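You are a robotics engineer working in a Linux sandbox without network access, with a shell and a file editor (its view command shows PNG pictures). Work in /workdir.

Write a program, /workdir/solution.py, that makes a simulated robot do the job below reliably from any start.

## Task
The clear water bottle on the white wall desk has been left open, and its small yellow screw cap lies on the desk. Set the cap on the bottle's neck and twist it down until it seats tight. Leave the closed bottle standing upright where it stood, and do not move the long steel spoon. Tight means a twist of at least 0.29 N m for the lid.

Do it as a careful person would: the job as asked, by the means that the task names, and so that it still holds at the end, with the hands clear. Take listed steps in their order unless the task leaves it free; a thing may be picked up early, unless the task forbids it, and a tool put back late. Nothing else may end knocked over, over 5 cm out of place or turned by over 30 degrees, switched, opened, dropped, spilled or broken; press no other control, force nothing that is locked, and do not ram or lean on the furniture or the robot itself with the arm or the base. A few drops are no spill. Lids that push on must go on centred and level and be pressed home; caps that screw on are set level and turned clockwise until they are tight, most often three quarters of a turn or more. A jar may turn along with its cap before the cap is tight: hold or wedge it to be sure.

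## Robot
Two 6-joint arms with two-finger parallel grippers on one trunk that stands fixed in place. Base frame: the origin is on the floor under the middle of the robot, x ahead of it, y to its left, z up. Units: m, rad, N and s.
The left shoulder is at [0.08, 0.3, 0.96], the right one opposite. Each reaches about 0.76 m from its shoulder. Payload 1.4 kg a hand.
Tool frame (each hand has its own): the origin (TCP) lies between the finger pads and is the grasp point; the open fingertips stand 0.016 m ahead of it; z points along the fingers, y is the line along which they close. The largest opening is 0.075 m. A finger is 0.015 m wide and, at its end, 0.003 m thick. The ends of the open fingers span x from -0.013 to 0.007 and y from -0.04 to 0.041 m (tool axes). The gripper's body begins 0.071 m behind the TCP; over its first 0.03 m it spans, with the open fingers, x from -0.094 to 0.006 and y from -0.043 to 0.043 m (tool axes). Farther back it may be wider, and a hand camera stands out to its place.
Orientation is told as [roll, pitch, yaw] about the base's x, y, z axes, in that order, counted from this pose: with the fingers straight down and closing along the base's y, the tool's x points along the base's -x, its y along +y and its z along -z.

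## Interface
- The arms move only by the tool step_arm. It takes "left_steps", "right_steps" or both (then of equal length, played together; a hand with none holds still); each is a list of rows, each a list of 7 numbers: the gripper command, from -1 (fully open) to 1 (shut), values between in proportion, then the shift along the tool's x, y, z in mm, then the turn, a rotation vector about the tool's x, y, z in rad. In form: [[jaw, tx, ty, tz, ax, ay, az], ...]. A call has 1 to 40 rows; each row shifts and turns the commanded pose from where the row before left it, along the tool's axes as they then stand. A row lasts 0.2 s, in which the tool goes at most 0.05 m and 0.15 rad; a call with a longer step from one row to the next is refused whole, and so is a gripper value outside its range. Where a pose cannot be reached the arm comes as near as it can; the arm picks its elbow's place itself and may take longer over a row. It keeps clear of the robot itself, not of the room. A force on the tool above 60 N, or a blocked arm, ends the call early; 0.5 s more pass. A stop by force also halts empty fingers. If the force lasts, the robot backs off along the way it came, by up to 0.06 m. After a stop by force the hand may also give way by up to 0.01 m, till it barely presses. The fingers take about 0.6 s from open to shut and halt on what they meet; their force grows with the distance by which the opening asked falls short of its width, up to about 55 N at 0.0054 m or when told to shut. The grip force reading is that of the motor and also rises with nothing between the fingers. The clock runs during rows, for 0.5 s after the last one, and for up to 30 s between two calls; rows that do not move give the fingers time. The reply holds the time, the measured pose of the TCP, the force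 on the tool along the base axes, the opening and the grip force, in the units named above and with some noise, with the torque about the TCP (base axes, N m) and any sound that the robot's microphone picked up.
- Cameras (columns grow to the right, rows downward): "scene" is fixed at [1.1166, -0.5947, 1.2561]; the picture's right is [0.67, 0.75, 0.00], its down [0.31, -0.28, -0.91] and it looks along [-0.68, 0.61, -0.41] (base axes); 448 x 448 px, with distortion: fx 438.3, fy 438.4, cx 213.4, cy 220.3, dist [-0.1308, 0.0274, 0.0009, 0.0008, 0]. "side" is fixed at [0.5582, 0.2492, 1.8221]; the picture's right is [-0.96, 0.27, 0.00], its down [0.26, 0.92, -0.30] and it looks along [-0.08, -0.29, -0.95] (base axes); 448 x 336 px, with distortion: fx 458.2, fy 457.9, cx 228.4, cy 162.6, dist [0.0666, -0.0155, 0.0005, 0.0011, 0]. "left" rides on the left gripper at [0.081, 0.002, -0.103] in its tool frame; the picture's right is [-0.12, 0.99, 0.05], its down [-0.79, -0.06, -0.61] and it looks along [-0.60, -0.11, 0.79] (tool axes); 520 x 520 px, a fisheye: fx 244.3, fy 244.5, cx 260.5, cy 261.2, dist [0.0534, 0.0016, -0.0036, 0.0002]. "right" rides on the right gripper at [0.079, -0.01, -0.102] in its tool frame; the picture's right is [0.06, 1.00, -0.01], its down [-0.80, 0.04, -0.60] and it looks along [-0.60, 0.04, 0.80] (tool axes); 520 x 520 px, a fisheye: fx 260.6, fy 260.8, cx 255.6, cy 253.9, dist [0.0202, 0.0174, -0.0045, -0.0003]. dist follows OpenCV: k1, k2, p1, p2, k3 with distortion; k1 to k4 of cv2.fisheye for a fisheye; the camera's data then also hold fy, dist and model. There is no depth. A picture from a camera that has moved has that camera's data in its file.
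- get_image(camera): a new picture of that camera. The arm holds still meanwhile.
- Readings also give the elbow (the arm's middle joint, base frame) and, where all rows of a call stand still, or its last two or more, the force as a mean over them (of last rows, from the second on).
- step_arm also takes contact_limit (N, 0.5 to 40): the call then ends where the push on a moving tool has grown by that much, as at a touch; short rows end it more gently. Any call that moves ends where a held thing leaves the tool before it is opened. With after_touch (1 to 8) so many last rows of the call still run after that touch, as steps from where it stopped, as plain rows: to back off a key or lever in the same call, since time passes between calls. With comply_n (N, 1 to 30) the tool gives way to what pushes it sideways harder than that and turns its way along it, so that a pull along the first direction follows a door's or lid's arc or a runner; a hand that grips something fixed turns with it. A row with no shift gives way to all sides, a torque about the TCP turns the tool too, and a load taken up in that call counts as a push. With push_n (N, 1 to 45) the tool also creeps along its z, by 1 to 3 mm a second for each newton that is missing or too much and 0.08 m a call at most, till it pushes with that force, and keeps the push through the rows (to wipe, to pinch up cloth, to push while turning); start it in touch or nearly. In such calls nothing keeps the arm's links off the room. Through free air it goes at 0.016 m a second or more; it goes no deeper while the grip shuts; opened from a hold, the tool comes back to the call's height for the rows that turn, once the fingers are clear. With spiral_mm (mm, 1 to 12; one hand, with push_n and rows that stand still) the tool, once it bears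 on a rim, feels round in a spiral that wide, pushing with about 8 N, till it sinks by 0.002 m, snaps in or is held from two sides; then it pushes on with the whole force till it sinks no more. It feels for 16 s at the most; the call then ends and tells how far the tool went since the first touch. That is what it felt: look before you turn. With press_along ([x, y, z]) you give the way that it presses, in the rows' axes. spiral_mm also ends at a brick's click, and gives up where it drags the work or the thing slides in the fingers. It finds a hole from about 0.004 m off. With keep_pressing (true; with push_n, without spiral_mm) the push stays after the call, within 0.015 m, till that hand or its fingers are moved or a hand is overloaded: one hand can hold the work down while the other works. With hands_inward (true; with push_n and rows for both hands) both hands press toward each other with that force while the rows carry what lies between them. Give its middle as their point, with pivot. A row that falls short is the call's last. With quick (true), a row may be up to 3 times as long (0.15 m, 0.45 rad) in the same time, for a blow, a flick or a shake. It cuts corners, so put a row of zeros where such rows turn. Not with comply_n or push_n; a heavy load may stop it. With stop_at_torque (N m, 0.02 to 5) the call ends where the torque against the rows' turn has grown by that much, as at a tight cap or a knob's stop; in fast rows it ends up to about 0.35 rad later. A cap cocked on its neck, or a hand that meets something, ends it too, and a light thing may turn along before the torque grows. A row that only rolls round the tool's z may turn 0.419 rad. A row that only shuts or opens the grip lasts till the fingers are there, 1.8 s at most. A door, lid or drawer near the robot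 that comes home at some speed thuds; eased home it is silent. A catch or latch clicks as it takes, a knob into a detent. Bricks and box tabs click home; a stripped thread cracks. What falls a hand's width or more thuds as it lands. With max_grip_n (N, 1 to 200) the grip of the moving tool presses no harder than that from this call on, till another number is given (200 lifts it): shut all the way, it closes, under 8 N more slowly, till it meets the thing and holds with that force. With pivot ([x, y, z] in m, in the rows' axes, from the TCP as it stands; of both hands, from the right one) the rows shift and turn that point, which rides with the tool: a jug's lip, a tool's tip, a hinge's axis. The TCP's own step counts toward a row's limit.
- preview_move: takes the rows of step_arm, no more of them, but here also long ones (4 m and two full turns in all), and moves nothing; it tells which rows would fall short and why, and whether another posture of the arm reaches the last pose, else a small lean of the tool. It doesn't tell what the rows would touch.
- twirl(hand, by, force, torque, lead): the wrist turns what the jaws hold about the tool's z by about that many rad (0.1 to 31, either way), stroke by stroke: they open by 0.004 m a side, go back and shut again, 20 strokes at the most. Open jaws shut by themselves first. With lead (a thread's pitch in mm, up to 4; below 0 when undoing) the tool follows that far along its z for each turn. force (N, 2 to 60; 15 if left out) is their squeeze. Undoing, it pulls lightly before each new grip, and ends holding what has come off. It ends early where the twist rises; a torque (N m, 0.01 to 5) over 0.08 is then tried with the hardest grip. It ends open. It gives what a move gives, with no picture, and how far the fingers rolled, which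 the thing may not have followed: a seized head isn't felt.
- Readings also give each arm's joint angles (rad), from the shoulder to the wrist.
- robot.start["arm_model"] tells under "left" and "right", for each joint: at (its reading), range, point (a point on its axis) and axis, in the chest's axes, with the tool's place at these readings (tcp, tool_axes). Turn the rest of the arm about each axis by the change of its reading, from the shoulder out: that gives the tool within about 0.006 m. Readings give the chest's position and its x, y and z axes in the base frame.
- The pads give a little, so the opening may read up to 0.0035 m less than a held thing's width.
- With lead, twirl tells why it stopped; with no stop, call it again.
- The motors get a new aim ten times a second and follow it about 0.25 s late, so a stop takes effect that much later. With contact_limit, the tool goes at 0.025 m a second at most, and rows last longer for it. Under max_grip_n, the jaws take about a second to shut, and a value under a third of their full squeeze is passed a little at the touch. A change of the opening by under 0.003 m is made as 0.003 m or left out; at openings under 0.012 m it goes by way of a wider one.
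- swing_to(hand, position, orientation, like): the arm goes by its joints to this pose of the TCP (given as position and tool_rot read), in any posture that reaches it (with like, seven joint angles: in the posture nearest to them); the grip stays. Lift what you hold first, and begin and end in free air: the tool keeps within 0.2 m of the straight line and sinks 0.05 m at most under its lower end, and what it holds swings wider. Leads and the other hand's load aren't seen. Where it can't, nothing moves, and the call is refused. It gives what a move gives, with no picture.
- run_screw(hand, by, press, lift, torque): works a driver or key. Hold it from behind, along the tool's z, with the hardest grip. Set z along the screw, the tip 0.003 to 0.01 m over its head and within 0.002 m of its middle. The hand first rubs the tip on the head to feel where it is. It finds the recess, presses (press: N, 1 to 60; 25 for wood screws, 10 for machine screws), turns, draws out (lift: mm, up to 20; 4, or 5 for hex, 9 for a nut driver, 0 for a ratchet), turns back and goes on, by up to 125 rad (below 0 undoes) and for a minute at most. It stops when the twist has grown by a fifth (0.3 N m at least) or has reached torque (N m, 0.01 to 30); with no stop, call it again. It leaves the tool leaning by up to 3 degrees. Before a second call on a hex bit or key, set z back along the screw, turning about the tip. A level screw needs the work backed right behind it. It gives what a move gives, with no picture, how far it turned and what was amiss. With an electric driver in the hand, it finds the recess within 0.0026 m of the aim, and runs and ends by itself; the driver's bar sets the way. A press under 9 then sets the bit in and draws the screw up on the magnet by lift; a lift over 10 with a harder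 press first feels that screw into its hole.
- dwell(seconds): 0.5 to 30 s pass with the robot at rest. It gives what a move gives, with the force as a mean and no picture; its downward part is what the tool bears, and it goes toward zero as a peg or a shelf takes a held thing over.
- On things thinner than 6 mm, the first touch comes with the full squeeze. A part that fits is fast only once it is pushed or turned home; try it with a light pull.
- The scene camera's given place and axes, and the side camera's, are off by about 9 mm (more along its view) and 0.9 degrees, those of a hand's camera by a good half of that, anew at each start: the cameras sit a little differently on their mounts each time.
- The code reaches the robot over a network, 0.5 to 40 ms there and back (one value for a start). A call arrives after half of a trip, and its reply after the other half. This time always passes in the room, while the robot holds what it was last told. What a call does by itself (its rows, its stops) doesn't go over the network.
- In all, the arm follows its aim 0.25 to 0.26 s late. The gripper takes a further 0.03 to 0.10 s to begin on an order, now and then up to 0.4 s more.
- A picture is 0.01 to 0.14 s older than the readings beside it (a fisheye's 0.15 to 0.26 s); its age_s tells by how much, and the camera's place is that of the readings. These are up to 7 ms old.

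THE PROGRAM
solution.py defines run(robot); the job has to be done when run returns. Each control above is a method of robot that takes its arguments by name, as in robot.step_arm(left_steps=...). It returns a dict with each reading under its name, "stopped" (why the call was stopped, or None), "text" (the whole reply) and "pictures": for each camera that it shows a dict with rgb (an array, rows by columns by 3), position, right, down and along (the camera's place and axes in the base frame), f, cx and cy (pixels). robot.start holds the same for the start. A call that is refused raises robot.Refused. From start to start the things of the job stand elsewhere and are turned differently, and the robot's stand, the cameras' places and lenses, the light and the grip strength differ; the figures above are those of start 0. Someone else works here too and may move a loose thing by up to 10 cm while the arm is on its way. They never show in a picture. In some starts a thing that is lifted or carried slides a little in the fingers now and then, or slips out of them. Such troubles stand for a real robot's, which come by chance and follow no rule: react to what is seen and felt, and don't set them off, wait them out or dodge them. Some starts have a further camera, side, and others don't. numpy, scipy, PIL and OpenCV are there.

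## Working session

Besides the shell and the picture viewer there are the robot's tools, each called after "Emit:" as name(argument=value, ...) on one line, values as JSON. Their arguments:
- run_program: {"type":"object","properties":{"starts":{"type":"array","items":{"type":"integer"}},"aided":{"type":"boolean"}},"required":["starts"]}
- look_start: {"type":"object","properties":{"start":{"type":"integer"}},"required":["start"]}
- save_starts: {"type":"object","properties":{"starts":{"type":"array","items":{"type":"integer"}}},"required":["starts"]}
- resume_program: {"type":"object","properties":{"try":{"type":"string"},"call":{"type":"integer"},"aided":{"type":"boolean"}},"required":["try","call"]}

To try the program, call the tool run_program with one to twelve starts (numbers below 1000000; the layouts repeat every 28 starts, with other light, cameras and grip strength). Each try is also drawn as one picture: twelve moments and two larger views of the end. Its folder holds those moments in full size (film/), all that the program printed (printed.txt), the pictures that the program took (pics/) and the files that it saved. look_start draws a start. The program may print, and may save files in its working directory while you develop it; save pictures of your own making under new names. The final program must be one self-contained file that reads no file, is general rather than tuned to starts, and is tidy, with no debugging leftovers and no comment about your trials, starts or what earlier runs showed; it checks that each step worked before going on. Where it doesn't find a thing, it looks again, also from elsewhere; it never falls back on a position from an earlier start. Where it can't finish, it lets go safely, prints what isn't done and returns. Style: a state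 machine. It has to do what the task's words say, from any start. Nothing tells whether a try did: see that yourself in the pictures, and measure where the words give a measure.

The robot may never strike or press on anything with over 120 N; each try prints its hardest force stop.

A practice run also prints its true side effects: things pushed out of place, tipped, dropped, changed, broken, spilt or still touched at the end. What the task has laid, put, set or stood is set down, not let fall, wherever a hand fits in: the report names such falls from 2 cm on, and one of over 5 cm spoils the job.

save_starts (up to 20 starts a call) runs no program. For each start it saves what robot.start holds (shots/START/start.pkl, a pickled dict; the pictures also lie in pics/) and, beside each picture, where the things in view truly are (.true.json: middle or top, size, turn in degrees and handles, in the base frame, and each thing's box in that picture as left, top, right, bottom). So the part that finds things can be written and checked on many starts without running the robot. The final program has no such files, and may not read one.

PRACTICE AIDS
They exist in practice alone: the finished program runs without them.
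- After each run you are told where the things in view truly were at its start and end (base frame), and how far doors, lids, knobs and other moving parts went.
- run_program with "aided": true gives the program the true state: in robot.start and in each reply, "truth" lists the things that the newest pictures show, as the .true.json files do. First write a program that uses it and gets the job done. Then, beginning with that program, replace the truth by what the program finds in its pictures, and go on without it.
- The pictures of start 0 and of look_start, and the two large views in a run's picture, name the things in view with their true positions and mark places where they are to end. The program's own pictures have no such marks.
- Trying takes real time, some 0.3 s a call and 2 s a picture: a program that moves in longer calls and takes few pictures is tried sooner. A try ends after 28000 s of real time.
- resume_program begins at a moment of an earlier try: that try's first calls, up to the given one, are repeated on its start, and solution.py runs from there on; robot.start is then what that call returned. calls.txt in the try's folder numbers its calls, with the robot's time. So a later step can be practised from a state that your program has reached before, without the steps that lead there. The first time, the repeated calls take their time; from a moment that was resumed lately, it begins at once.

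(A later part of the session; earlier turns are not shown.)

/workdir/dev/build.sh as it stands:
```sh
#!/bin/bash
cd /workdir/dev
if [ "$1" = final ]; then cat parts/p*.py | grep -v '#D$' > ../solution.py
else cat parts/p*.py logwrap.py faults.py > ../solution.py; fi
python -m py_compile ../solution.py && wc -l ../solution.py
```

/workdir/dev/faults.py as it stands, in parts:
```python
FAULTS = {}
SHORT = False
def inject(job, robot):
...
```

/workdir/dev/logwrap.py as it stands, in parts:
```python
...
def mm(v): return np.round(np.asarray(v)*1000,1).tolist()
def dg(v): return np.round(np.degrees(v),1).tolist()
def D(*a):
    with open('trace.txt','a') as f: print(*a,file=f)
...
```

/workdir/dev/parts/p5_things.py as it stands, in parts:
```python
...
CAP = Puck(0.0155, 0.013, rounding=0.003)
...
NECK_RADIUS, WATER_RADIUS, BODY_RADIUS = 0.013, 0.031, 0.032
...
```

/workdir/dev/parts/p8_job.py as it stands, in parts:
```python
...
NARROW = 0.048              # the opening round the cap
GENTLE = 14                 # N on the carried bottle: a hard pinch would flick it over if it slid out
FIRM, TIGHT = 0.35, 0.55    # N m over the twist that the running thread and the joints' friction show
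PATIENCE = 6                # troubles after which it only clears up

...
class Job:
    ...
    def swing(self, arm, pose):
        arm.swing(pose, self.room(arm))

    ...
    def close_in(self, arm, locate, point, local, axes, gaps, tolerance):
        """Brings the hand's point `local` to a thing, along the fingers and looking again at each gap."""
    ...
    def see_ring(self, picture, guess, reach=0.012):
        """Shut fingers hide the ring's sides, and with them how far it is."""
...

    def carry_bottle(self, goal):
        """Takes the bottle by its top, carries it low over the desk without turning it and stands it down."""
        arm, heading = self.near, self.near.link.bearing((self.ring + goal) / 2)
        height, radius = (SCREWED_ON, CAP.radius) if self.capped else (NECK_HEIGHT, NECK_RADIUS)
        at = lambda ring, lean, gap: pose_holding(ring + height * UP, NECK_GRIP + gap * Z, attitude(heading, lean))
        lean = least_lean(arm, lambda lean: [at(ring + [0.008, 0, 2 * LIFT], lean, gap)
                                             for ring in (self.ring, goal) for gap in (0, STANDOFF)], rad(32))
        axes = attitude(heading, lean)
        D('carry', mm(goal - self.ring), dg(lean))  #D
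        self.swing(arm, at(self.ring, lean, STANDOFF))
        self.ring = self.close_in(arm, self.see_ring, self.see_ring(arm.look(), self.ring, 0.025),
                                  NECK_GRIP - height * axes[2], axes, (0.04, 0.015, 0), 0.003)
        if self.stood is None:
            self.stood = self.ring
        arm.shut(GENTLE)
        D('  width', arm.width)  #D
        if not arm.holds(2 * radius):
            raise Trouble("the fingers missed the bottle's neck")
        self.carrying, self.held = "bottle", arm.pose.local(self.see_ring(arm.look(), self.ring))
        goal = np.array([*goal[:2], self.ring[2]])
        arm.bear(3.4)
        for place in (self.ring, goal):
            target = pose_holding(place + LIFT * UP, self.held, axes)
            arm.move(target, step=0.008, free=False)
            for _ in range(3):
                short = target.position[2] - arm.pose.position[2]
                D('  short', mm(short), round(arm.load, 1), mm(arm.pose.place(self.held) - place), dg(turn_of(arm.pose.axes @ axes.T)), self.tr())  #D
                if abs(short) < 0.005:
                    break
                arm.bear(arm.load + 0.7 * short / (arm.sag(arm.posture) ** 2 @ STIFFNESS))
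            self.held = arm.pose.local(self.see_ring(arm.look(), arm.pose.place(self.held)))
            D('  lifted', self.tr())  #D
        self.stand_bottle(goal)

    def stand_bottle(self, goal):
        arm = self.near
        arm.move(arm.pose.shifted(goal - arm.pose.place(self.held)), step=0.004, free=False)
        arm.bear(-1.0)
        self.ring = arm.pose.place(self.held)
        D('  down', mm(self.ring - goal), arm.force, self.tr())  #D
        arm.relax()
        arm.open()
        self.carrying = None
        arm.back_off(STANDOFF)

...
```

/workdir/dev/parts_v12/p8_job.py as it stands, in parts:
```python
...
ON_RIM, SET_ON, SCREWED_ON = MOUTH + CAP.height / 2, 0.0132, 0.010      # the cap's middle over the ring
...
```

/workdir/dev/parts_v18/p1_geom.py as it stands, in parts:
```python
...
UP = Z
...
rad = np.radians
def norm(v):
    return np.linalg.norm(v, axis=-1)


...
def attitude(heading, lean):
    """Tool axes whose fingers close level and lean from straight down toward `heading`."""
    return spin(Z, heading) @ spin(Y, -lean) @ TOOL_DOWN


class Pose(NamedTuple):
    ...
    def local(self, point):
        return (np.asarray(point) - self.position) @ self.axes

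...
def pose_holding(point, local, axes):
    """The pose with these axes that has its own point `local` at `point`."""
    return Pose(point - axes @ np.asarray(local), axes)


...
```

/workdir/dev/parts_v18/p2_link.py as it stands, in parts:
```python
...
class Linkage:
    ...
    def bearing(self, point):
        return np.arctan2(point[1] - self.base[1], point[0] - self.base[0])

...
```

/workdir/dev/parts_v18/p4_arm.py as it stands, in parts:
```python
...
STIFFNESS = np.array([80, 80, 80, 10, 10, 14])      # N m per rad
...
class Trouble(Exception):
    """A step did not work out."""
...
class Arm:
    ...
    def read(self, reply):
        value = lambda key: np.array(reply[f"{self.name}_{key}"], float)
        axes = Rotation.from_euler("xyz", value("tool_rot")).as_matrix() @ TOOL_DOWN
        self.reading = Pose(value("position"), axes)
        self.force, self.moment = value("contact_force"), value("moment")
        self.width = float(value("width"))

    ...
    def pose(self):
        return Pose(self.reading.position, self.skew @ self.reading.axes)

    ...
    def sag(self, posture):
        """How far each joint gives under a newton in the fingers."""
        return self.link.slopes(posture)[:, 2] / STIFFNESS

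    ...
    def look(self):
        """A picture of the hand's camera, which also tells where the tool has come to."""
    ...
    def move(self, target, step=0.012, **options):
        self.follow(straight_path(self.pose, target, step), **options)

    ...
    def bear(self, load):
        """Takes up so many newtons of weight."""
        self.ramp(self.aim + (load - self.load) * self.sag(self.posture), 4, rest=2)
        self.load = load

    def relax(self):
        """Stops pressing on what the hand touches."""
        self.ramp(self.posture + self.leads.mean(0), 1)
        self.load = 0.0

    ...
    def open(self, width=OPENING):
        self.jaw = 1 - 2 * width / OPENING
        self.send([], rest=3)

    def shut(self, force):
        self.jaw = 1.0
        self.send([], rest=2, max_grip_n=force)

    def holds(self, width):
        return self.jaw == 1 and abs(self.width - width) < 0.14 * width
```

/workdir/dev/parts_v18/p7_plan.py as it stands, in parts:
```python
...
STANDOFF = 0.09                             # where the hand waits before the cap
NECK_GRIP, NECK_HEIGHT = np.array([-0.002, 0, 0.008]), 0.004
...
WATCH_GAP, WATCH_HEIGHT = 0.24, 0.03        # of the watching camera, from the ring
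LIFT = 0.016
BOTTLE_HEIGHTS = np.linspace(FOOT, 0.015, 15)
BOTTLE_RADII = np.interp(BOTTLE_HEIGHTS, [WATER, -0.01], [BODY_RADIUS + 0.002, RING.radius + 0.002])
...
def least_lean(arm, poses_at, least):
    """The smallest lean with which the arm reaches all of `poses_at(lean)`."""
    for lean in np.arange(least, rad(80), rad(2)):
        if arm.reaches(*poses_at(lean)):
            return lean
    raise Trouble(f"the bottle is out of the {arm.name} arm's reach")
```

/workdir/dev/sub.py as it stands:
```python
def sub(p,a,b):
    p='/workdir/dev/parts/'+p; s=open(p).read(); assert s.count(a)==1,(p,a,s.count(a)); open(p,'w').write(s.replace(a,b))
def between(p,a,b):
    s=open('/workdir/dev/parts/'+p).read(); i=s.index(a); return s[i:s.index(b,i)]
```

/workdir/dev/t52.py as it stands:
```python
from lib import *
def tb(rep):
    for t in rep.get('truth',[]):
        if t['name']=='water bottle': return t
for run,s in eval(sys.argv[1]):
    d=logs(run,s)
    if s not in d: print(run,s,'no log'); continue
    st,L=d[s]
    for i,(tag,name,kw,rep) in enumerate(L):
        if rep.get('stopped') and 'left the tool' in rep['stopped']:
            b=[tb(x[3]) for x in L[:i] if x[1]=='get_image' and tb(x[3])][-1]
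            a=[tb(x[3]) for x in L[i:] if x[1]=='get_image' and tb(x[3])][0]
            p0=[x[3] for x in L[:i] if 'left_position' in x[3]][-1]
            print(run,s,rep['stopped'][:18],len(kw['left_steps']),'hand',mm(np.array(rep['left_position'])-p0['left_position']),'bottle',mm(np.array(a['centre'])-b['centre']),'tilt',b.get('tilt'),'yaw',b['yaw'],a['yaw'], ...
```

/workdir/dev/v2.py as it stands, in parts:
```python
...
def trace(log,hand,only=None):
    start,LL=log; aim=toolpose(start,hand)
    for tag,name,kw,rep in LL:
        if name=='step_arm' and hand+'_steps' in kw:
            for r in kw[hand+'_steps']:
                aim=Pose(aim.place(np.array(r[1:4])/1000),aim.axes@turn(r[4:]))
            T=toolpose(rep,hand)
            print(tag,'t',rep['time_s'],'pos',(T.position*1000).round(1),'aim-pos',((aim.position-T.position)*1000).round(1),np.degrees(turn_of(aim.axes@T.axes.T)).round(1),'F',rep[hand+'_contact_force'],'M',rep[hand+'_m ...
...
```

```bash
cd /workdir/dev && python - <<'E'
from sub import *
old=between('p8_job.py','    def carry_bottle','    def stand_bottle')
new='''    def carry_bottle(self, goal):
        """Takes the bottle by its top, carries it low over the desk without turning it and stands it down.

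        It goes in short hops and looks after each, so that a bottle that has slid is not dragged over.
        """
        arm, heading = self.near, self.near.link.bearing((self.ring + goal) / 2)
        height, radius = (SCREWED_ON, CAP.radius) if self.capped else (NECK_HEIGHT, NECK_RADIUS)
        at = lambda ring, lean, gap: pose_holding(ring + height * UP, NECK_GRIP + gap * Z, attitude(heading, lean))
        lean = least_lean(arm, lambda lean: [at(ring + [0.008, 0, 2 * LIFT], lean, gap)
                                             for ring in (self.ring, goal) for gap in (0, STANDOFF)], rad(32))
        axes = attitude(heading, lean)
        D('carry', mm(goal - self.ring), dg(lean))  #D
        self.swing(arm, at(self.ring, lean, STANDOFF))
        self.ring = self.close_in(arm, self.see_ring, self.see_ring(arm.look(), self.ring, 0.025),
                                  NECK_GRIP - height * axes[2], axes, (0.04, 0.015, 0), 0.003)
        if self.stood is None:
            self.stood = self.ring
        arm.shut(GENTLE)
        D('  width', arm.width)  #D
        if not arm.holds(2 * radius):
            raise Trouble("the fingers missed the bottle's neck")
        gripped = arm.pose.local(self.see_ring(arm.look(), self.ring))
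        self.carrying, self.held = "bottle", gripped
        goal = np.array([*goal[:2], self.ring[2]])
        arm.bear(3.4)
        for place in np.linspace(self.ring, goal, int(norm(goal - self.ring) / HOP) + 2):
            arm.carry(pose_holding(place + LIFT * UP, self.held, axes))
            self.held = arm.pose.local(self.see_ring(arm.look(), arm.pose.place(self.held)))
            D('  lifted', round(arm.load, 1), mm(arm.pose.place(self.held) - place), mm(norm(self.held - gripped)), self.tr())  #D
            if norm(self.held - gripped) > 0.008 or not arm.holds(2 * radius):
                raise Trouble("the bottle slides out of the fingers")
        self.stand_bottle(goal)

'''
sub('p8_job.py',old,new)
sub('p4_arm.py','''    def relax(self):''','''    def carry(self, target):
        """Moves slowly with a load, and takes up more or less of its weight until the hand is at its height."""
        self.move(target, step=0.006, free=False)
        for _ in range(3):
            short = target.position[2] - self.pose.position[2]
            if abs(short) < 0.005:
                break
            self.bear(self.load + 0.7 * short / (self.sag(self.posture) ** 2 @ STIFFNESS))

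    def relax(self):''')
sub('p7_plan.py','LIFT = 0.016\n','LIFT, HOP = 0.016, 0.02                     # of the carried bottle\n')
sub('../faults.py',"SHORT = False","SHORT = True")
E
./build.sh; python - <<'E'
L=[23,1,12,15,26,6,16,8,14,9,3,13,4,5,7,10,18,19,20,25]
import glob,os,re
# layouts in which the bottle was shifted in the tidy runs
sh={}
for d in glob.glob('/workdir/runs/0[12]*_start*/trace.txt'):
    s=int(d.split('_start')[1].split('/')[0].split('_')[0]); sh.setdefault(s%28,[]).append('shift_bottle' in open(d).read())
print({k:f'{sum(v)}/{len(v)}' for k,v in sorted(sh.items())})
E
```

```text
1568 ../solution.py
{0: '0/5', 1: '5/5', 2: '0/5', 3: '0/4', 4: '2/2', 5: '2/2', 6: '5/5', 7: '2/3', 8: '3/3', 9: '3/3', 10: '2/2', 11: '0/6', 12: '4/4', 13: '1/1', 14: '3/3', 15: '3/3', 16: '4/4', 17: '0/5', 18: '1/1', 19: '3/3', 20: '1/1', 21: '2/5', 22: '0/3', 23: '4/5', 24: '0/4', 25: '1/1', 26: '3/3', 27: '1/1'}
```

Emit:
run_program(starts=[1412,189932,29834,236196,2801,2804,2805,2806,2808,2809,2810,2813], aided=true)

```text
start 1412: the program ran to its end; ended at 220 s after 105 calls; force stops 0; side effects: none; picture: runs/029_start1412/film.png
truly, at the start (base frame, m): water bottle middle [0.49, 0.156, 0.839], turned 65.0 degrees; long spoon middle [0.783, -0.051, 0.735], turned 35.0 degrees; lid middle [0.643, 0.091, 0.739], turned -45.0 degrees
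truly, at the end (base frame, m): water bottle middle [0.482, 0.205, 0.839], turned 62.0 degrees; long spoon middle [0.783, -0.051, 0.735], turned 35.0 degrees; lid middle [0.643, 0.091, 0.739], turned -45.0 degrees
Trouble: the left arm was stopped: stopped in row 7 (left hand): the held thing left the tool; the commanded pose is now the measured one
Trouble: the bottle slides out of the fingers

start 189932: the program ran to its end; ended at 88 s after 44 calls; force stops 0; side effects: none; picture: runs/029_start189932/film.png
truly, at the start (base frame, m): water bottle middle [0.584, 0.259, 0.846], turned -156.0 degrees; long spoon middle [0.769, 0.021, 0.742], turned 40.0 degrees; lid middle [0.616, 0.149, 0.746], turned -40.0 degrees
truly, at the end (base frame, m): water bottle middle [0.49, 0.266, 0.846], turned -158.0 degrees; long spoon middle [0.769, 0.021, 0.742], turned 40.0 degrees; lid middle [0.616, 0.149, 0.746], turned -40.0 degrees

start 29834: the program ran to its end; ended at 157 s after 70 calls; force stops 0; side effects: none; picture: runs/029_start29834/film.png
truly, at the start (base frame, m): water bottle middle [0.612, 0.228, 0.855], turned 11.0 degrees; long spoon middle [0.758, -0.08, 0.75], turned 33.0 degrees; lid middle [0.623, 0.067, 0.755], turned -47.0 degrees
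truly, at the end (base frame, m): water bottle middle [0.548, 0.222, 0.855], turned 10.0 degrees; long spoon middle [0.758, -0.08, 0.75], turned 33.0 degrees; lid middle [0.623, 0.067, 0.755], turned -47.0 degrees
Trouble: the left arm was stopped: stopped in row 7 (left hand): the held thing left the tool; the commanded pose is now the measured one

start 236196: the program ran to its end; ended at 279 s after 127 calls; force stops 0; side effects: none; picture: runs/029_start236196/film.png
truly, at the start (base frame, m): water bottle middle [0.546, 0.188, 0.855], turned 7.0 degrees; long spoon middle [0.74, -0.06, 0.751], turned 34.0 degrees; lid middle [0.601, 0.084, 0.755], turned -46.0 degrees
truly, at the end (base frame, m): water bottle middle [0.517, 0.219, 0.855], turned 2.0 degrees; long spoon middle [0.74, -0.06, 0.751], turned 34.0 degrees; lid middle [0.601, 0.084, 0.755], turned -46.0 degrees
Trouble: the left arm was stopped: stopped in row 7 (left hand): the held thing left the tool; the commanded pose is now the measured one
Trouble: the left arm was stopped: stopped in row 7 (left hand): the held thing left the tool; the commanded pose is now the measured one
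Trouble: the left arm was stopped: stopped in row 7 (left hand): the held thing left the tool; the commanded pose is now the measured one

start 2801: the program ran to its end; ended at 107 s after 52 calls; force stops 0; side effects: none; picture: runs/029_start2801/film.png
truly, at the start (base frame, m): water bottle middle [0.715, 0.107, 0.839], turned 70.0 degrees; long spoon middle [0.762, -0.136, 0.734], turned 28.0 degrees; lid middle [0.64, 0.021, 0.739], turned -52.0 degrees
truly, at the end (base frame, m): water bottle middle [0.586, 0.171, 0.839], turned 70.0 degrees; long spoon middle [0.762, -0.136, 0.734], turned 28.0 degrees; lid middle [0.64, 0.021, 0.739], turned -52.0 degrees

start 2804: the program ran to its end; ended at 85 s after 38 calls; force stops 0; side effects: none; picture: runs/029_start2804/film.png
truly, at the start (base frame, m): water bottle middle [0.478, 0.316, 0.841], turned -68.0 degrees; long spoon middle [0.792, 0.018, 0.737], turned 39.0 degrees
truly, at the end (base frame, m): water bottle middle [0.445, 0.308, 0.841], turned -70.0 degrees; long spoon middle [0.792, 0.018, 0.737], turned 39.0 degrees; lid middle [0.642, 0.15, 0.741], turned -41.0 degrees

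start 2805: the program ran to its end; ended at 147 s after 68 calls; force stops 0; side effects: none; picture: runs/029_start2805/film.png
truly, at the start (base frame, m): water bottle middle [0.505, 0.233, 0.851], turned 64.0 degrees; long spoon middle [0.733, 0.01, 0.747], turned 40.0 degrees; lid middle [0.581, 0.14, 0.751], turned -40.0 degrees
truly, at the end (base frame, m): water bottle middle [0.488, 0.26, 0.851], turned 64.0 degrees; long spoon middle [0.733, 0.01, 0.747], turned 40.0 degrees; lid middle [0.581, 0.14, 0.751], turned -40.0 degrees
Trouble: the left arm was stopped: stopped in row 6 (left hand): the held thing left the tool; the commanded pose is now the measured one

start 2806: the program ran to its end; ended at 102 s after 54 calls; force stops 0; side effects: none; picture: runs/029_start2806/film.png
truly, at the start (base frame, m): water bottle middle [0.519, 0.048, 0.842], turned -4.0 degrees; long spoon middle [0.747, -0.066, 0.738], turned 34.0 degrees; lid middle [0.609, 0.079, 0.742], turned -46.0 degrees
truly, at the end (base frame, m): water bottle middle [0.459, 0.185, 0.842], turned -7.0 degrees; long spoon middle [0.747, -0.066, 0.738], turned 34.0 degrees; lid middle [0.609, 0.079, 0.742], turned -46.0 degrees

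start 2808: the program ran to its end; ended at 90 s after 45 calls; force stops 0; side effects: none; picture: runs/029_start2808/film.png
truly, at the start (base frame, m): water bottle middle [0.584, 0.259, 0.846], turned -156.0 degrees; long spoon middle [0.769, 0.021, 0.742], turned 40.0 degrees; lid middle [0.616, 0.149, 0.746], turned -40.0 degrees
truly, at the end (base frame, m): water bottle middle [0.494, 0.265, 0.846], turned -155.0 degrees; long spoon middle [0.769, 0.021, 0.742], turned 40.0 degrees; lid middle [0.616, 0.149, 0.746], turned -40.0 degrees

start 2809: the program ran to its end; ended at 99 s after 47 calls; force stops 0; side effects: none; picture: runs/029_start2809/film.png
truly, at the start (base frame, m): water bottle middle [0.65, 0.102, 0.842], turned 87.0 degrees; long spoon middle [0.699, -0.117, 0.737], turned 30.0 degrees; lid middle [0.572, 0.037, 0.742], turned -50.0 degrees
truly, at the end (base frame, m): water bottle middle [0.57, 0.16, 0.842], turned 86.0 degrees; long spoon middle [0.699, -0.117, 0.737], turned 30.0 degrees; lid middle [0.572, 0.037, 0.742], turned -50.0 degrees

start 2810: the program ran to its end; ended at 92 s after 44 calls; force stops 0; side effects: none; picture: runs/029_start2810/film.png
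truly, at the start (base frame, m): water bottle middle [0.643, 0.192, 0.843], turned 120.0 degrees; long spoon middle [0.791, -0.087, 0.739], turned 32.0 degrees; lid middle [0.659, 0.063, 0.743], turned -48.0 degrees
truly, at the end (base frame, m): water bottle middle [0.547, 0.217, 0.843], turned 124.0 degrees; long spoon middle [0.791, -0.087, 0.739], turned 32.0 degrees; lid middle [0.659, 0.063, 0.743], turned -48.0 degrees

start 2813: the program ran to its end; ended at 123 s after 48 calls; force stops 0; side effects: none; picture: runs/029_start2813/film.png
truly, at the start (base frame, m): water bottle middle [0.607, 0.134, 0.84], turned -72.0 degrees; long spoon middle [0.686, -0.064, 0.735], turned 36.0 degrees; lid middle [0.544, 0.076, 0.74], turned -44.0 degrees
truly, at the end (base frame, m): water bottle middle [0.597, 0.157, 0.84], turned -68.0 degrees; long spoon middle [0.686, -0.064, 0.735], turned 36.0 degrees; lid middle [0.544, 0.076, 0.74], turned -44.0 degrees; clear tub middle [0.857, 0.114, 0.751], turned -31.0 degrees
Trouble: the left arm was stopped: stopped in row 7 (left hand): the held thing left the tool; the commanded pose is now the measured one
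```

```bash
cd /workdir/dev; S='[(29,1412),(29,29834),(29,236196),(29,2805),(29,2813)]'; python t52.py $S; for s in 1412 236196 2801; do grep -E '^carry|width|short|lifted|down|TROUBLE' ../runs/029_start$s/trace.txt | sed 's/| lid.*//; s/the left arm.*one//' | cut -c1-150 | head -30; done
```

```text
29 1412 stopped in row 7 ( 7 hand [7.9, -1.2, 30.4] bottle [-5.0, 1.0, 0.0] tilt 0 yaw 64.0 63.0 dt 2.8 ([0.485, 0.157, 0.839], 0)
29 29834 stopped in row 7 ( 7 hand [4.7, -0.4, 19.8] bottle [-9.0, 2.0, 0.0] tilt 0 yaw 11.0 10.0 dt 2.9 ([0.603, 0.23, 0.855], 0)
29 236196 stopped in row 7 ( 7 hand [4.0, -0.3, 28.1] bottle [-5.0, 1.0, -1.0] tilt 0 yaw 7.0 5.0 dt 2.1 ([0.541, 0.189, 0.855], 0)
29 236196 stopped in row 7 ( 7 hand [8.3, -2.6, 26.1] bottle [-4.0, 0.0, -1.0] tilt 0 yaw 5.0 4.0 dt 3.0 ([0.537, 0.189, 0.855], 0)
29 236196 stopped in row 7 ( 7 hand [7.9, -2.3, 24.8] bottle [-7.0, 1.0, -1.0] tilt 0 yaw 4.0 3.0 dt 2.7 ([0.53, 0.19, 0.855], 0)
29 2805 stopped in row 6 ( 7 hand [8.0, -2.0, 29.4] bottle [-7.0, 2.0, -1.0] tilt 0 yaw 64.0 64.0 dt 2.8 ([0.498, 0.235, 0.851], 0)
29 2813 stopped in row 7 ( 7 hand [3.5, 7.7, 33.4] bottle [-2.0, 9.0, -10.0] tilt 2 yaw -70.0 -68.0 dt 3.0 ([0.597, 0.157, 0.84], 0)
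carry [0.0, 60.0, 0.0] 32.0
  width 0.0265
TROUBLE  T: b[485.0, 157.0, 839.0] t0 y63.0 
carry [0.0, 40.0, 0.0] 32.0
  width 0.0262
  lifted 4.4 [-1.8, 0.2, 13.3] 1.4 T: b[484.0, 158.0, 851.0] t0 y59.0 
  lifted 4.4 [0.8, -2.7, 14.9] 1.8 T: b[487.0, 173.0, 852.0] t1 y59.0 
  lifted 4.4 [1.2, -1.0, 15.5] 1.9 T: b[487.0, 193.0, 853.0] t1 y59.0 
  down [-0.2, -1.3, -0.4] [-2.9  0.8  0.4] T: b[486.0, 193.0, 839.0] t0 y58.0 
carry [-10.0, 30.0, 0.0] 32.0
  width 0.026
  lifted 4.3 [-0.7, 0.5, 14.5] 0.6 T: b[485.0, 193.0, 852.0] t1 y60.0 
  lifted 4.3 [-3.1, 0.1, 7.4] 8.5 T: b[481.0, 206.0, 844.0] t0 y62.0 
TROUBLE the bottle slides out of the fingers T: b[481.0, 206.0, 844.0] t0 y62.0 
  down [0.3, 0.6, 1.1] [ 2.  -0.8  3.6] T: b[482.0, 206.0, 839.0] t0 y62.0 
carry [-20.0, 30.0, 0.0] 32.0
  width 0.0262
TROUBLE  T: b[541.0, 189.0, 855.0] t0 y5.0 
carry [-20.0, 30.0, 0.0] 32.0
  width 0.0258
TROUBLE  T: b[537.0, 189.0, 855.0] t0 y4.0 
carry [-10.0, 30.0, 0.0] 32.0
  width 0.0258
TROUBLE  T: b[530.0, 190.0, 855.0] t0 y3.0 
carry [-10.0, 30.0, 0.0] 32.0
  width 0.0258
  lifted 3.4 [-2.0, 1.8, 12.7] 0.6 T: b[527.0, 192.0, 868.0] t0 y3.0 
  lifted 3.4 [-1.6, -0.5, 12.0] 0.7 T: b[522.0, 204.0, 866.0] t0 y3.0 
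  lifted 3.4 [-0.7, 0.3, 12.1] 0.6 T: b[516.0, 219.0, 866.0] t0 y3.0 
  down [-0.8, 1.2, -1.3] [-2.3  0.3  0.6] T: b[517.0, 219.0, 856.0] t0 y2.0 
carry [-130.0, 70.0, 0.0] 60.0
  width 0.0262
  lifted 4.0 [-0.7, -0.3, 12.7] 0.2 T: b[713.0, 107.0, 848.0] t1 y70.0 
  lifted 4.5 [1.1, 1.7, 11.1] 0.4 T: b[699.0, 117.0, 846.0] t0 y70.0 
  lifted 4.5 [1.1, -0.6, 13.8] 0.3 T: b[683.0, 123.0, 849.0] t0 y70.0 
  lifted 4.5 [1.2, -0.4, 14.0] 0.3 T: b[666.0, 131.0, 849.0] t0 y70.0 
  lifted 4.5 [0.2, -0.8, 13.9] 0.6 T: b[649.0, 139.0, 850.0] t0 y70.0 
  lifted 4.5 [1.2, -0.2, 16.0] 0.5 T: b[634.0, 147.0, 851.0] t1 y70.0 
  lifted 4.5 [1.0, -0.6, 15.0] 0.7 T: b[617.0, 155.0, 851.0] t1 y70.0 
  lifted 4.5 [0.9, 0.2, 15.8] 0.8 T: b[601.0, 164.0, 852.0] t1 y70.0 
  lifted 4.5 [0.5, -0.5, 15.8] 0.9 T: b[584.0, 171.0, 852.0] t1 y70.0 
  down [0.3, 1.0, -0.9] [-0.9 -0.4  2.5] T: b[585.0, 172.0, 839.0] t1 y70.0 
```

```bash
cd /workdir/dev && python - <<'E'
from sub import *
sub('p8_job.py','PATIENCE = 6                #','PATIENCE = 10               #')
E
./build.sh
```

```text
1568 ../solution.py
```

Emit:
run_program(starts=[2812,2814,2815,2816,2818,2819,2820,2823,2825,2826,2827,2836], aided=true)

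```text
start 2812: the program ran to its end; ended at 83 s after 39 calls; force stops 0; side effects: none; picture: runs/030_start2812/film.png
truly, at the start (base frame, m): water bottle middle [0.49, 0.156, 0.839], turned 65.0 degrees; long spoon middle [0.783, -0.051, 0.735], turned 35.0 degrees; lid middle [0.643, 0.091, 0.739], turned -45.0 degrees
truly, at the end (base frame, m): water bottle middle [0.494, 0.19, 0.839], turned 64.0 degrees; long spoon middle [0.783, -0.051, 0.735], turned 35.0 degrees; lid middle [0.643, 0.091, 0.739], turned -45.0 degrees

start 2814: the program ran to its end; ended at 158 s after 74 calls; force stops 0; side effects: none; picture: runs/030_start2814/film.png
truly, at the start (base frame, m): water bottle middle [0.612, 0.228, 0.855], turned 11.0 degrees; long spoon middle [0.758, -0.08, 0.75], turned 33.0 degrees; lid middle [0.623, 0.067, 0.755], turned -47.0 degrees
truly, at the end (base frame, m): water bottle middle [0.56, 0.221, 0.855], turned 6.0 degrees; long spoon middle [0.758, -0.08, 0.75], turned 33.0 degrees; lid middle [0.623, 0.067, 0.755], turned -47.0 degrees
Trouble: the left arm was stopped: stopped in row 7 (left hand): the held thing left the tool; the commanded pose is now the measured one

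start 2815: the program ran to its end; ended at 80 s after 38 calls; force stops 0; side effects: none; picture: runs/030_start2815/film.png
truly, at the start (base frame, m): water bottle middle [0.492, 0.118, 0.84], turned -147.0 degrees; long spoon middle [0.683, -0.155, 0.735], turned 29.0 degrees; lid middle [0.558, 0.001, 0.74], turned -51.0 degrees
truly, at the end (base frame, m): water bottle middle [0.497, 0.147, 0.84], turned -147.0 degrees; long spoon middle [0.683, -0.155, 0.735], turned 29.0 degrees; lid middle [0.558, 0.001, 0.74], turned -51.0 degrees

start 2816: the program ran to its end; ended at 80 s after 37 calls; force stops 0; side effects: none; picture: runs/030_start2816/film.png
truly, at the start (base frame, m): water bottle middle [0.546, 0.188, 0.855], turned 7.0 degrees; long spoon middle [0.74, -0.06, 0.751], turned 34.0 degrees; lid middle [0.601, 0.084, 0.755], turned -46.0 degrees
truly, at the end (base frame, m): water bottle middle [0.561, 0.219, 0.855], turned 3.0 degrees; long spoon middle [0.74, -0.06, 0.751], turned 34.0 degrees; lid middle [0.601, 0.084, 0.755], turned -46.0 degrees

start 2818: the program ran to its end; ended at 92 s after 47 calls; force stops 0; side effects: none; picture: runs/030_start2818/film.png
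truly, at the start (base frame, m): water bottle middle [0.503, 0.151, 0.847], turned -139.0 degrees; long spoon middle [0.737, -0.094, 0.742], turned 33.0 degrees; lid middle [0.603, 0.053, 0.747], turned -47.0 degrees
truly, at the end (base frame, m): water bottle middle [0.474, 0.179, 0.847], turned -139.0 degrees; long spoon middle [0.737, -0.094, 0.742], turned 33.0 degrees; lid middle [0.603, 0.053, 0.747], turned -47.0 degrees

start 2819: the program ran to its end; ended at 95 s after 49 calls; force stops 0; side effects: none; picture: runs/030_start2819/film.png
truly, at the start (base frame, m): water bottle middle [0.509, 0.021, 0.844], turned 135.0 degrees; long spoon middle [0.711, -0.161, 0.739], turned 28.0 degrees; lid middle [0.589, -0.003, 0.744], turned -52.0 degrees; earthenware pot middle [0.817, -0.3, 0.775], turned -64.0 degrees
truly, at the end (base frame, m): water bottle middle [0.453, 0.142, 0.844], turned 135.0 degrees; long spoon middle [0.711, -0.161, 0.739], turned 28.0 degrees; lid middle [0.589, -0.003, 0.744], turned -52.0 degrees

start 2820: the program ran to its end; ended at 153 s after 69 calls; force stops 0; side effects: none; picture: runs/030_start2820/film.png
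truly, at the start (base frame, m): water bottle middle [0.568, 0.261, 0.853], turned 100.0 degrees; long spoon middle [0.736, -0.099, 0.748], turned 32.0 degrees; lid middle [0.604, 0.051, 0.753], turned -48.0 degrees
truly, at the end (base frame, m): water bottle middle [0.551, 0.232, 0.853], turned 100.0 degrees; long spoon middle [0.736, -0.099, 0.748], turned 32.0 degrees; lid middle [0.604, 0.051, 0.753], turned -48.0 degrees
Trouble: the left arm was stopped: stopped in row 7 (left hand): the held thing left the tool; the commanded pose is now the measured one

start 2823: the program ran to its end; ended at 111 s after 54 calls; force stops 0; side effects: desk water was pushed out of place; picture: runs/030_start2823/film.png
truly, at the start (base frame, m): water bottle middle [0.733, 0.126, 0.847], turned 29.0 degrees; long spoon middle [0.796, -0.081, 0.743], turned 33.0 degrees; lid middle [0.662, 0.067, 0.747], turned -47.0 degrees
truly, at the end (base frame, m): water bottle middle [0.58, 0.203, 0.847], turned 29.0 degrees; long spoon middle [0.796, -0.081, 0.743], turned 33.0 degrees; lid middle [0.662, 0.067, 0.747], turned -47.0 degrees

start 2825: the program ran to its end; ended at 84 s after 40 calls; force stops 0; side effects: none; picture: runs/030_start2825/film.png
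truly, at the start (base frame, m): water bottle middle [0.571, 0.208, 0.854], turned 101.0 degrees; long spoon middle [0.795, -0.043, 0.75], turned 35.0 degrees; lid middle [0.656, 0.101, 0.754], turned -45.0 degrees
truly, at the end (base frame, m): water bottle middle [0.543, 0.235, 0.854], turned 101.0 degrees; long spoon middle [0.795, -0.043, 0.75], turned 35.0 degrees; lid middle [0.656, 0.101, 0.754], turned -45.0 degrees

start 2826: the program ran to its end; ended at 110 s after 60 calls; force stops 0; side effects: none; picture: runs/030_start2826/film.png
truly, at the start (base frame, m): water bottle middle [0.611, 0.216, 0.85], turned -24.0 degrees; long spoon middle [0.719, 0.011, 0.746], turned 42.0 degrees; lid middle [0.563, 0.136, 0.75], turned -38.0 degrees
truly, at the end (base frame, m): water bottle middle [0.494, 0.276, 0.85], turned -22.0 degrees; long spoon middle [0.719, 0.011, 0.746], turned 42.0 degrees; lid middle [0.563, 0.136, 0.75], turned -38.0 degrees

start 2827: the program ran to its end; ended at 153 s after 72 calls; force stops 0; side effects: none; picture: runs/030_start2827/film.png
truly, at the start (base frame, m): water bottle middle [0.456, 0.11, 0.853], turned -51.0 degrees; long spoon middle [0.69, -0.082, 0.749], turned 36.0 degrees; lid middle [0.548, 0.058, 0.753], turned -44.0 degrees
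truly, at the end (base frame, m): water bottle middle [0.429, 0.17, 0.853], turned -51.0 degrees; long spoon middle [0.69, -0.082, 0.749], turned 36.0 degrees; lid middle [0.548, 0.058, 0.753], turned -44.0 degrees
Trouble: the left arm was stopped: stopped in row 7 (left hand): the held thing left the tool; the commanded pose is now the measured one

start 2836: the program ran to its end; ended at 89 s after 45 calls; force stops 0; side effects: none; picture: runs/030_start2836/film.png
truly, at the start (base frame, m): water bottle middle [0.584, 0.259, 0.846], turned -156.0 degrees; long spoon middle [0.769, 0.021, 0.742], turned 40.0 degrees; lid middle [0.616, 0.149, 0.746], turned -40.0 degrees
truly, at the end (base frame, m): water bottle middle [0.507, 0.261, 0.846], turned -161.0 degrees; long spoon middle [0.769, 0.021, 0.742], turned 40.0 degrees; lid middle [0.616, 0.149, 0.746], turned -40.0 degrees
```

```bash
cd /workdir/dev && python t52.py '[(30,2814),(30,2820),(30,2827)]'; for s in 2826 2836; do grep -E '^carry|width|short|lifted|down|TROUBLE|miss' ../runs/030_start$s/trace.txt | sed 's/| lid.*//; s/the left arm.*one//' | cut -c1-150 | head -30; done
```

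```text
30 2814 stopped in row 7 ( 7 hand [-0.2, -7.6, 29.2] bottle [-8.0, -10.0, -14.0] tilt 1 yaw 11.0 9.0 dt 2.6 ([0.592, 0.21, 0.855], 0)
30 2820 stopped in row 7 ( 7 hand [8.2, -0.8, 25.8] bottle [-4.0, 0.0, 0.0] tilt 0 yaw 100.0 99.0 dt 2.9 ([0.564, 0.261, 0.853], 0)
30 2827 stopped in row 7 ( 7 hand [6.3, -5.3, 29.9] bottle [-7.0, 5.0, 0.0] tilt 0 yaw -51.0 -51.0 dt 3.0 ([0.449, 0.115, 0.853], 0)
carry [-110.0, 60.0, 0.0] 34.0
  miss [-6.8, -1.4, 0.7]
  miss [-3.0, -1.0, -1.2]
  miss [-0.7, -0.9, 0.0]
  width 0.0262
  lifted 4.0 [-0.5, -0.2, 12.9] 0.5 T: b[610.0, 217.0, 863.0] t1 y-23.0 
  lifted 4.0 [-0.2, -0.5, 11.5] 0.4 T: b[594.0, 224.0, 861.0] t1 y-23.0 
  lifted 4.0 [-0.9, 0.7, 11.2] 0.5 T: b[577.0, 233.0, 861.0] t1 y-23.0 
  lifted 4.0 [-1.0, 0.5, 11.7] 0.3 T: b[560.0, 242.0, 861.0] t1 y-23.0 
  lifted 4.0 [-1.5, -1.0, 12.2] 0.4 T: b[544.0, 249.0, 862.0] t1 y-23.0 
  lifted 4.0 [-3.1, 1.9, 6.8] 6.3 T: b[527.0, 260.0, 856.0] t1 y-22.0 
  lifted 4.0 [-0.3, -0.5, 13.7] 6.5 T: b[514.0, 266.0, 863.0] t1 y-22.0 
  lifted 4.0 [-0.8, 0.1, 13.9] 6.4 T: b[496.0, 275.0, 863.0] t1 y-22.0 
  down [1.7, 0.8, -0.1] [-2.6 -0.3  2.3] T: b[498.0, 276.0, 851.0] t2 y-22.0 
carry [-80.0, 10.0, 0.0] 32.0
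  miss [1.3, 1.5, 2.2]
  width 0.0264
  lifted 3.4 [-2.1, -0.3, 12.0] 0.4 T: b[581.0, 259.0, 857.0] t1 y-156.0 
  lifted 5.4 [0.7, 0.5, 11.4] 2.0 T: b[571.0, 259.0, 857.0] t1 y-160.0 
  lifted 5.4 [2.8, -1.2, 16.0] 2.3 T: b[555.0, 260.0, 861.0] t1 y-160.0 
  lifted 5.4 [4.4, -0.9, 18.5] 2.0 T: b[539.0, 261.0, 864.0] t1 y-161.0 
  lifted 5.4 [4.0, 0.8, 18.2] 2.2 T: b[523.0, 264.0, 863.0] t1 y-160.0 
  lifted 5.4 [4.3, -0.9, 17.6] 2.5 T: b[507.0, 263.0, 863.0] t1 y-161.0 
  down [2.5, -0.7, 0.4] [5.1 0.7 2.3] T: b[507.0, 262.0, 847.0] t1 y-161.0 
```

Emit:
run_program(starts=[5601,5606,5608,5609,5610,5614,5619,5623,5626,5636,5637,5638], aided=true)

```text
start 5601: the program ran to its end; ended at 110 s after 54 calls; force stops 0; side effects: desk water was pushed out of place; picture: runs/031_start5601/film.png
truly, at the start (base frame, m): water bottle middle [0.715, 0.107, 0.839], turned 70.0 degrees; long spoon middle [0.762, -0.136, 0.734], turned 28.0 degrees; lid middle [0.64, 0.021, 0.739], turned -52.0 degrees
truly, at the end (base frame, m): water bottle middle [0.578, 0.172, 0.839], turned 70.0 degrees; long spoon middle [0.762, -0.136, 0.734], turned 28.0 degrees; lid middle [0.64, 0.021, 0.739], turned -52.0 degrees

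start 5606: the program ran to its end; ended at 98 s after 50 calls; force stops 0; side effects: none; picture: runs/031_start5606/film.png
truly, at the start (base frame, m): water bottle middle [0.519, 0.048, 0.842], turned -4.0 degrees; long spoon middle [0.747, -0.066, 0.738], turned 34.0 degrees; lid middle [0.609, 0.079, 0.742], turned -46.0 degrees
truly, at the end (base frame, m): water bottle middle [0.466, 0.178, 0.842], turned -4.0 degrees; long spoon middle [0.747, -0.066, 0.738], turned 34.0 degrees; lid middle [0.609, 0.079, 0.742], turned -46.0 degrees

start 5608: the program ran to its end; ended at 88 s after 44 calls; force stops 0; side effects: none; picture: runs/031_start5608/film.png
truly, at the start (base frame, m): water bottle middle [0.584, 0.259, 0.846], turned -156.0 degrees; long spoon middle [0.769, 0.021, 0.742], turned 40.0 degrees; lid middle [0.616, 0.149, 0.746], turned -40.0 degrees
truly, at the end (base frame, m): water bottle middle [0.481, 0.267, 0.846], turned -156.0 degrees; long spoon middle [0.769, 0.021, 0.742], turned 40.0 degrees; lid middle [0.616, 0.149, 0.746], turned -40.0 degrees

start 5609: the program ran to its end; ended at 101 s after 48 calls; force stops 0; side effects: none; picture: runs/031_start5609/film.png
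truly, at the start (base frame, m): water bottle middle [0.65, 0.102, 0.842], turned 87.0 degrees; long spoon middle [0.699, -0.117, 0.737], turned 30.0 degrees; lid middle [0.572, 0.037, 0.742], turned -50.0 degrees
truly, at the end (base frame, m): water bottle middle [0.569, 0.164, 0.842], turned 86.0 degrees; long spoon middle [0.699, -0.117, 0.737], turned 30.0 degrees; lid middle [0.572, 0.037, 0.742], turned -50.0 degrees

start 5610: the program ran to its end; ended at 94 s after 45 calls; force stops 0; side effects: none; picture: runs/031_start5610/film.png
truly, at the start (base frame, m): water bottle middle [0.643, 0.192, 0.843], turned 120.0 degrees; long spoon middle [0.791, -0.087, 0.739], turned 32.0 degrees; lid middle [0.659, 0.063, 0.743], turned -48.0 degrees
truly, at the end (base frame, m): water bottle middle [0.564, 0.207, 0.843], turned 124.0 degrees; long spoon middle [0.791, -0.087, 0.739], turned 32.0 degrees; lid middle [0.659, 0.063, 0.743], turned -48.0 degrees

start 5614: the program ran to its end; ended at 86 s after 41 calls; force stops 0; side effects: none; picture: runs/031_start5614/film.png
truly, at the start (base frame, m): water bottle middle [0.612, 0.228, 0.855], turned 11.0 degrees; long spoon middle [0.758, -0.08, 0.75], turned 33.0 degrees; lid middle [0.623, 0.067, 0.755], turned -47.0 degrees
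truly, at the end (base frame, m): water bottle middle [0.559, 0.22, 0.855], turned 11.0 degrees; long spoon middle [0.758, -0.08, 0.75], turned 33.0 degrees; lid middle [0.623, 0.067, 0.755], turned -47.0 degrees

start 5619: the program ran to its end; ended at 93 s after 46 calls; force stops 0; side effects: none; picture: runs/031_start5619/film.png
truly, at the start (base frame, m): water bottle middle [0.509, 0.021, 0.844], turned 135.0 degrees; long spoon middle [0.711, -0.161, 0.739], turned 28.0 degrees; lid middle [0.589, -0.003, 0.744], turned -52.0 degrees; earthenware pot middle [0.817, -0.3, 0.775], turned -64.0 degrees
truly, at the end (base frame, m): water bottle middle [0.472, 0.139, 0.844], turned 135.0 degrees; long spoon middle [0.711, -0.161, 0.739], turned 28.0 degrees; lid middle [0.589, -0.003, 0.744], turned -52.0 degrees

start 5623: the program ran to its end; ended at 114 s after 56 calls; force stops 0; side effects: desk water was pushed out of place; picture: runs/031_start5623/film.png
truly, at the start (base frame, m): water bottle middle [0.733, 0.126, 0.847], turned 29.0 degrees; long spoon middle [0.796, -0.081, 0.743], turned 33.0 degrees; lid middle [0.662, 0.067, 0.747], turned -47.0 degrees
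truly, at the end (base frame, m): water bottle middle [0.57, 0.216, 0.847], turned 29.0 degrees; long spoon middle [0.796, -0.081, 0.743], turned 33.0 degrees; lid middle [0.662, 0.067, 0.747], turned -47.0 degrees

start 5626: the program ran to its end; ended at 95 s after 47 calls; force stops 0; side effects: none; picture: runs/031_start5626/film.png
truly, at the start (base frame, m): water bottle middle [0.611, 0.216, 0.85], turned -24.0 degrees; long spoon middle [0.719, 0.011, 0.746], turned 42.0 degrees; lid middle [0.563, 0.136, 0.75], turned -38.0 degrees
truly, at the end (base frame, m): water bottle middle [0.51, 0.263, 0.85], turned -24.0 degrees; long spoon middle [0.719, 0.011, 0.746], turned 42.0 degrees; lid middle [0.563, 0.136, 0.75], turned -38.0 degrees

start 5636: the program ran to its end; ended at 89 s after 44 calls; force stops 0; side effects: none; picture: runs/031_start5636/film.png
truly, at the start (base frame, m): water bottle middle [0.584, 0.259, 0.846], turned -156.0 degrees; long spoon middle [0.769, 0.021, 0.742], turned 40.0 degrees; lid middle [0.616, 0.149, 0.746], turned -40.0 degrees
truly, at the end (base frame, m): water bottle middle [0.493, 0.267, 0.846], turned -160.0 degrees; long spoon middle [0.769, 0.021, 0.742], turned 40.0 degrees; lid middle [0.616, 0.149, 0.746], turned -40.0 degrees

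start 5637: the program ran to its end; ended at 100 s after 47 calls; force stops 0; side effects: none; picture: runs/031_start5637/film.png
truly, at the start (base frame, m): water bottle middle [0.65, 0.102, 0.842], turned 87.0 degrees; long spoon middle [0.699, -0.117, 0.737], turned 30.0 degrees; lid middle [0.572, 0.037, 0.742], turned -50.0 degrees
truly, at the end (base frame, m): water bottle middle [0.573, 0.16, 0.842], turned 86.0 degrees; long spoon middle [0.699, -0.117, 0.737], turned 30.0 degrees; lid middle [0.572, 0.037, 0.742], turned -50.0 degrees

start 5638: the program ran to its end; ended at 92 s after 43 calls; force stops 0; side effects: none; picture: runs/031_start5638/film.png
truly, at the start (base frame, m): water bottle middle [0.643, 0.192, 0.843], turned 120.0 degrees; long spoon middle [0.791, -0.087, 0.739], turned 32.0 degrees; lid middle [0.659, 0.063, 0.743], turned -48.0 degrees
truly, at the end (base frame, m): water bottle middle [0.57, 0.208, 0.843], turned 122.0 degrees; long spoon middle [0.791, -0.087, 0.739], turned 32.0 degrees; lid middle [0.659, 0.063, 0.743], turned -48.0 degrees
```

```bash
cd /workdir/dev && python - <<'E'
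from sub import *
sub('../faults.py',"SHORT = True","SHORT = False")
sub('p8_job.py','a hard pinch would flick it over if it slid out','if it slid out, a hard pinch could flick it over')
E
./build.sh final && cp ../solution.py final_v19.py && rm -rf parts_v19 && cp -r parts parts_v19 && diff final_v18.py final_v19.py; python -m pyflakes ../solution.py 2>&1 | head; awk 'length>120' ../solution.py
```

```text
1443 ../solution.py
252a253,255
> SIDE_POINTS = 6
> 
> 
261c264
<         """Points of the outline and their tangents."""
---
>         """Points of the outline, those of the two straight sides last, and their tangents."""
274c277
<         rises = np.linspace(-0.35 * self.height, 0.35 * self.height - self.rounding / 2, 6)[:, None]
---
>         rises = np.linspace(-0.35 * self.height, 0.35 * self.height - self.rounding / 2, SIDE_POINTS)[:, None]
288,289c291,292
< def seek_puck(picture, image, puck, guess, axis, radius, depths):
<     """Where, within `radius` pixels of a guess, a puck fits best: a start for fit_puck."""
---
> def seek_puck(picture, image, puck, guess, axis, radius, depths, sides=1.0):
>     """Where, within `radius` pixels of a guess, a puck fits best. Its straight sides count so many times."""
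302c305,306
<         scores = np.tanh(fall / 40).mean(1)
---
>         weights = np.where(np.arange(len(pixels))[::-1] < 2 * SIDE_POINTS, sides, 1.0)
>         scores = np.average(np.tanh(fall / 40), axis=1, weights=weights)
592a597,605
>     def carry(self, target):
>         """Moves slowly with a load, and takes up more or less of its weight until the hand is at its height."""
>         self.move(target, step=0.006, free=False)
>         for _ in range(3):
>             short = target.position[2] - self.pose.position[2]
>             if abs(short) < 0.005:
>                 break
>             self.bear(self.load + 0.7 * short / (self.sag(self.posture) ** 2 @ STIFFNESS))
> 
653,654c666,667
<     rise = over_ring(top) * UP
<     start = seek_puck(picture, picture.yellow, top, guess + rise, UP, reach * picture.scale(guess), DEPTHS)
---
>     rise, depths = over_ring(top) * UP, np.geomspace(DEPTHS[0], DEPTHS[-1], 9)
>     start = seek_puck(picture, picture.yellow, top, guess + rise, UP, reach * picture.scale(guess), depths, sides=3)
853c866
< LIFT = 0.016
---
> LIFT, HOP = 0.016, 0.02                     # of the carried bottle
956a970
> GENTLE = 14                 # N on the carried bottle: if it slid out, a hard pinch could flick it over
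958c972
< PATIENCE = 6                # troubles after which it only clears up
---
> PATIENCE = 10               # troubles after which it only clears up
1064c1078,1079
<         if ring.share < (0.4 if gripped or self.capped else 0.55) or norm(ring.point - guess) > 2 * reach:
---
>         seen = along_view(picture, ring.point, guess, 0.0 if gripped else 1.0)
>         if ring.share < (0.3 if gripped else 0.4 if self.capped else 0.55) or norm(seen - guess) > 2 * reach:
1066c1081
<         return along_view(picture, ring.point, guess, 0.0 if gripped else 0.5)
---
>         return along_view(picture, seen, guess, 0.5)
1075c1090,1093
<         """Takes the bottle by its top, carries it low over the desk without turning it and stands it down."""
---
>         """Takes the bottle by its top, carries it low over the desk without turning it and stands it down.
> 
>         It goes in short hops and looks after each, so that a bottle that has slid is not dragged over.
>         """
1087c1105
<         arm.shut(40)
---
>         arm.shut(GENTLE)
1090c1108,1109
<         self.carrying, self.held = "bottle", arm.pose.local(self.see_ring(arm.look(), self.ring))
---
>         gripped = arm.pose.local(self.see_ring(arm.look(), self.ring))
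>         self.carrying, self.held = "bottle", gripped
1093,1100c1112,1113
<         for place in (self.ring, goal):
<             target = pose_holding(place + LIFT * UP, self.held, axes)
<             arm.move(target, step=0.008, free=False)
<             for _ in range(3):
<                 short = target.position[2] - arm.pose.position[2]
<                 if abs(short) < 0.005:
<                     break
<                 arm.bear(arm.load + 0.7 * short / (arm.sag(arm.posture) ** 2 @ STIFFNESS))
---
>         for place in np.linspace(self.ring, goal, int(norm(goal - self.ring) / HOP) + 2):
>             arm.carry(pose_holding(place + LIFT * UP, self.held, axes))
1101a1115,1116
>             if norm(self.held - gripped) > 0.008 or not arm.holds(2 * radius):
>                 raise Trouble("the bottle slides out of the fingers")
python3.13: No module named pyflakes
```

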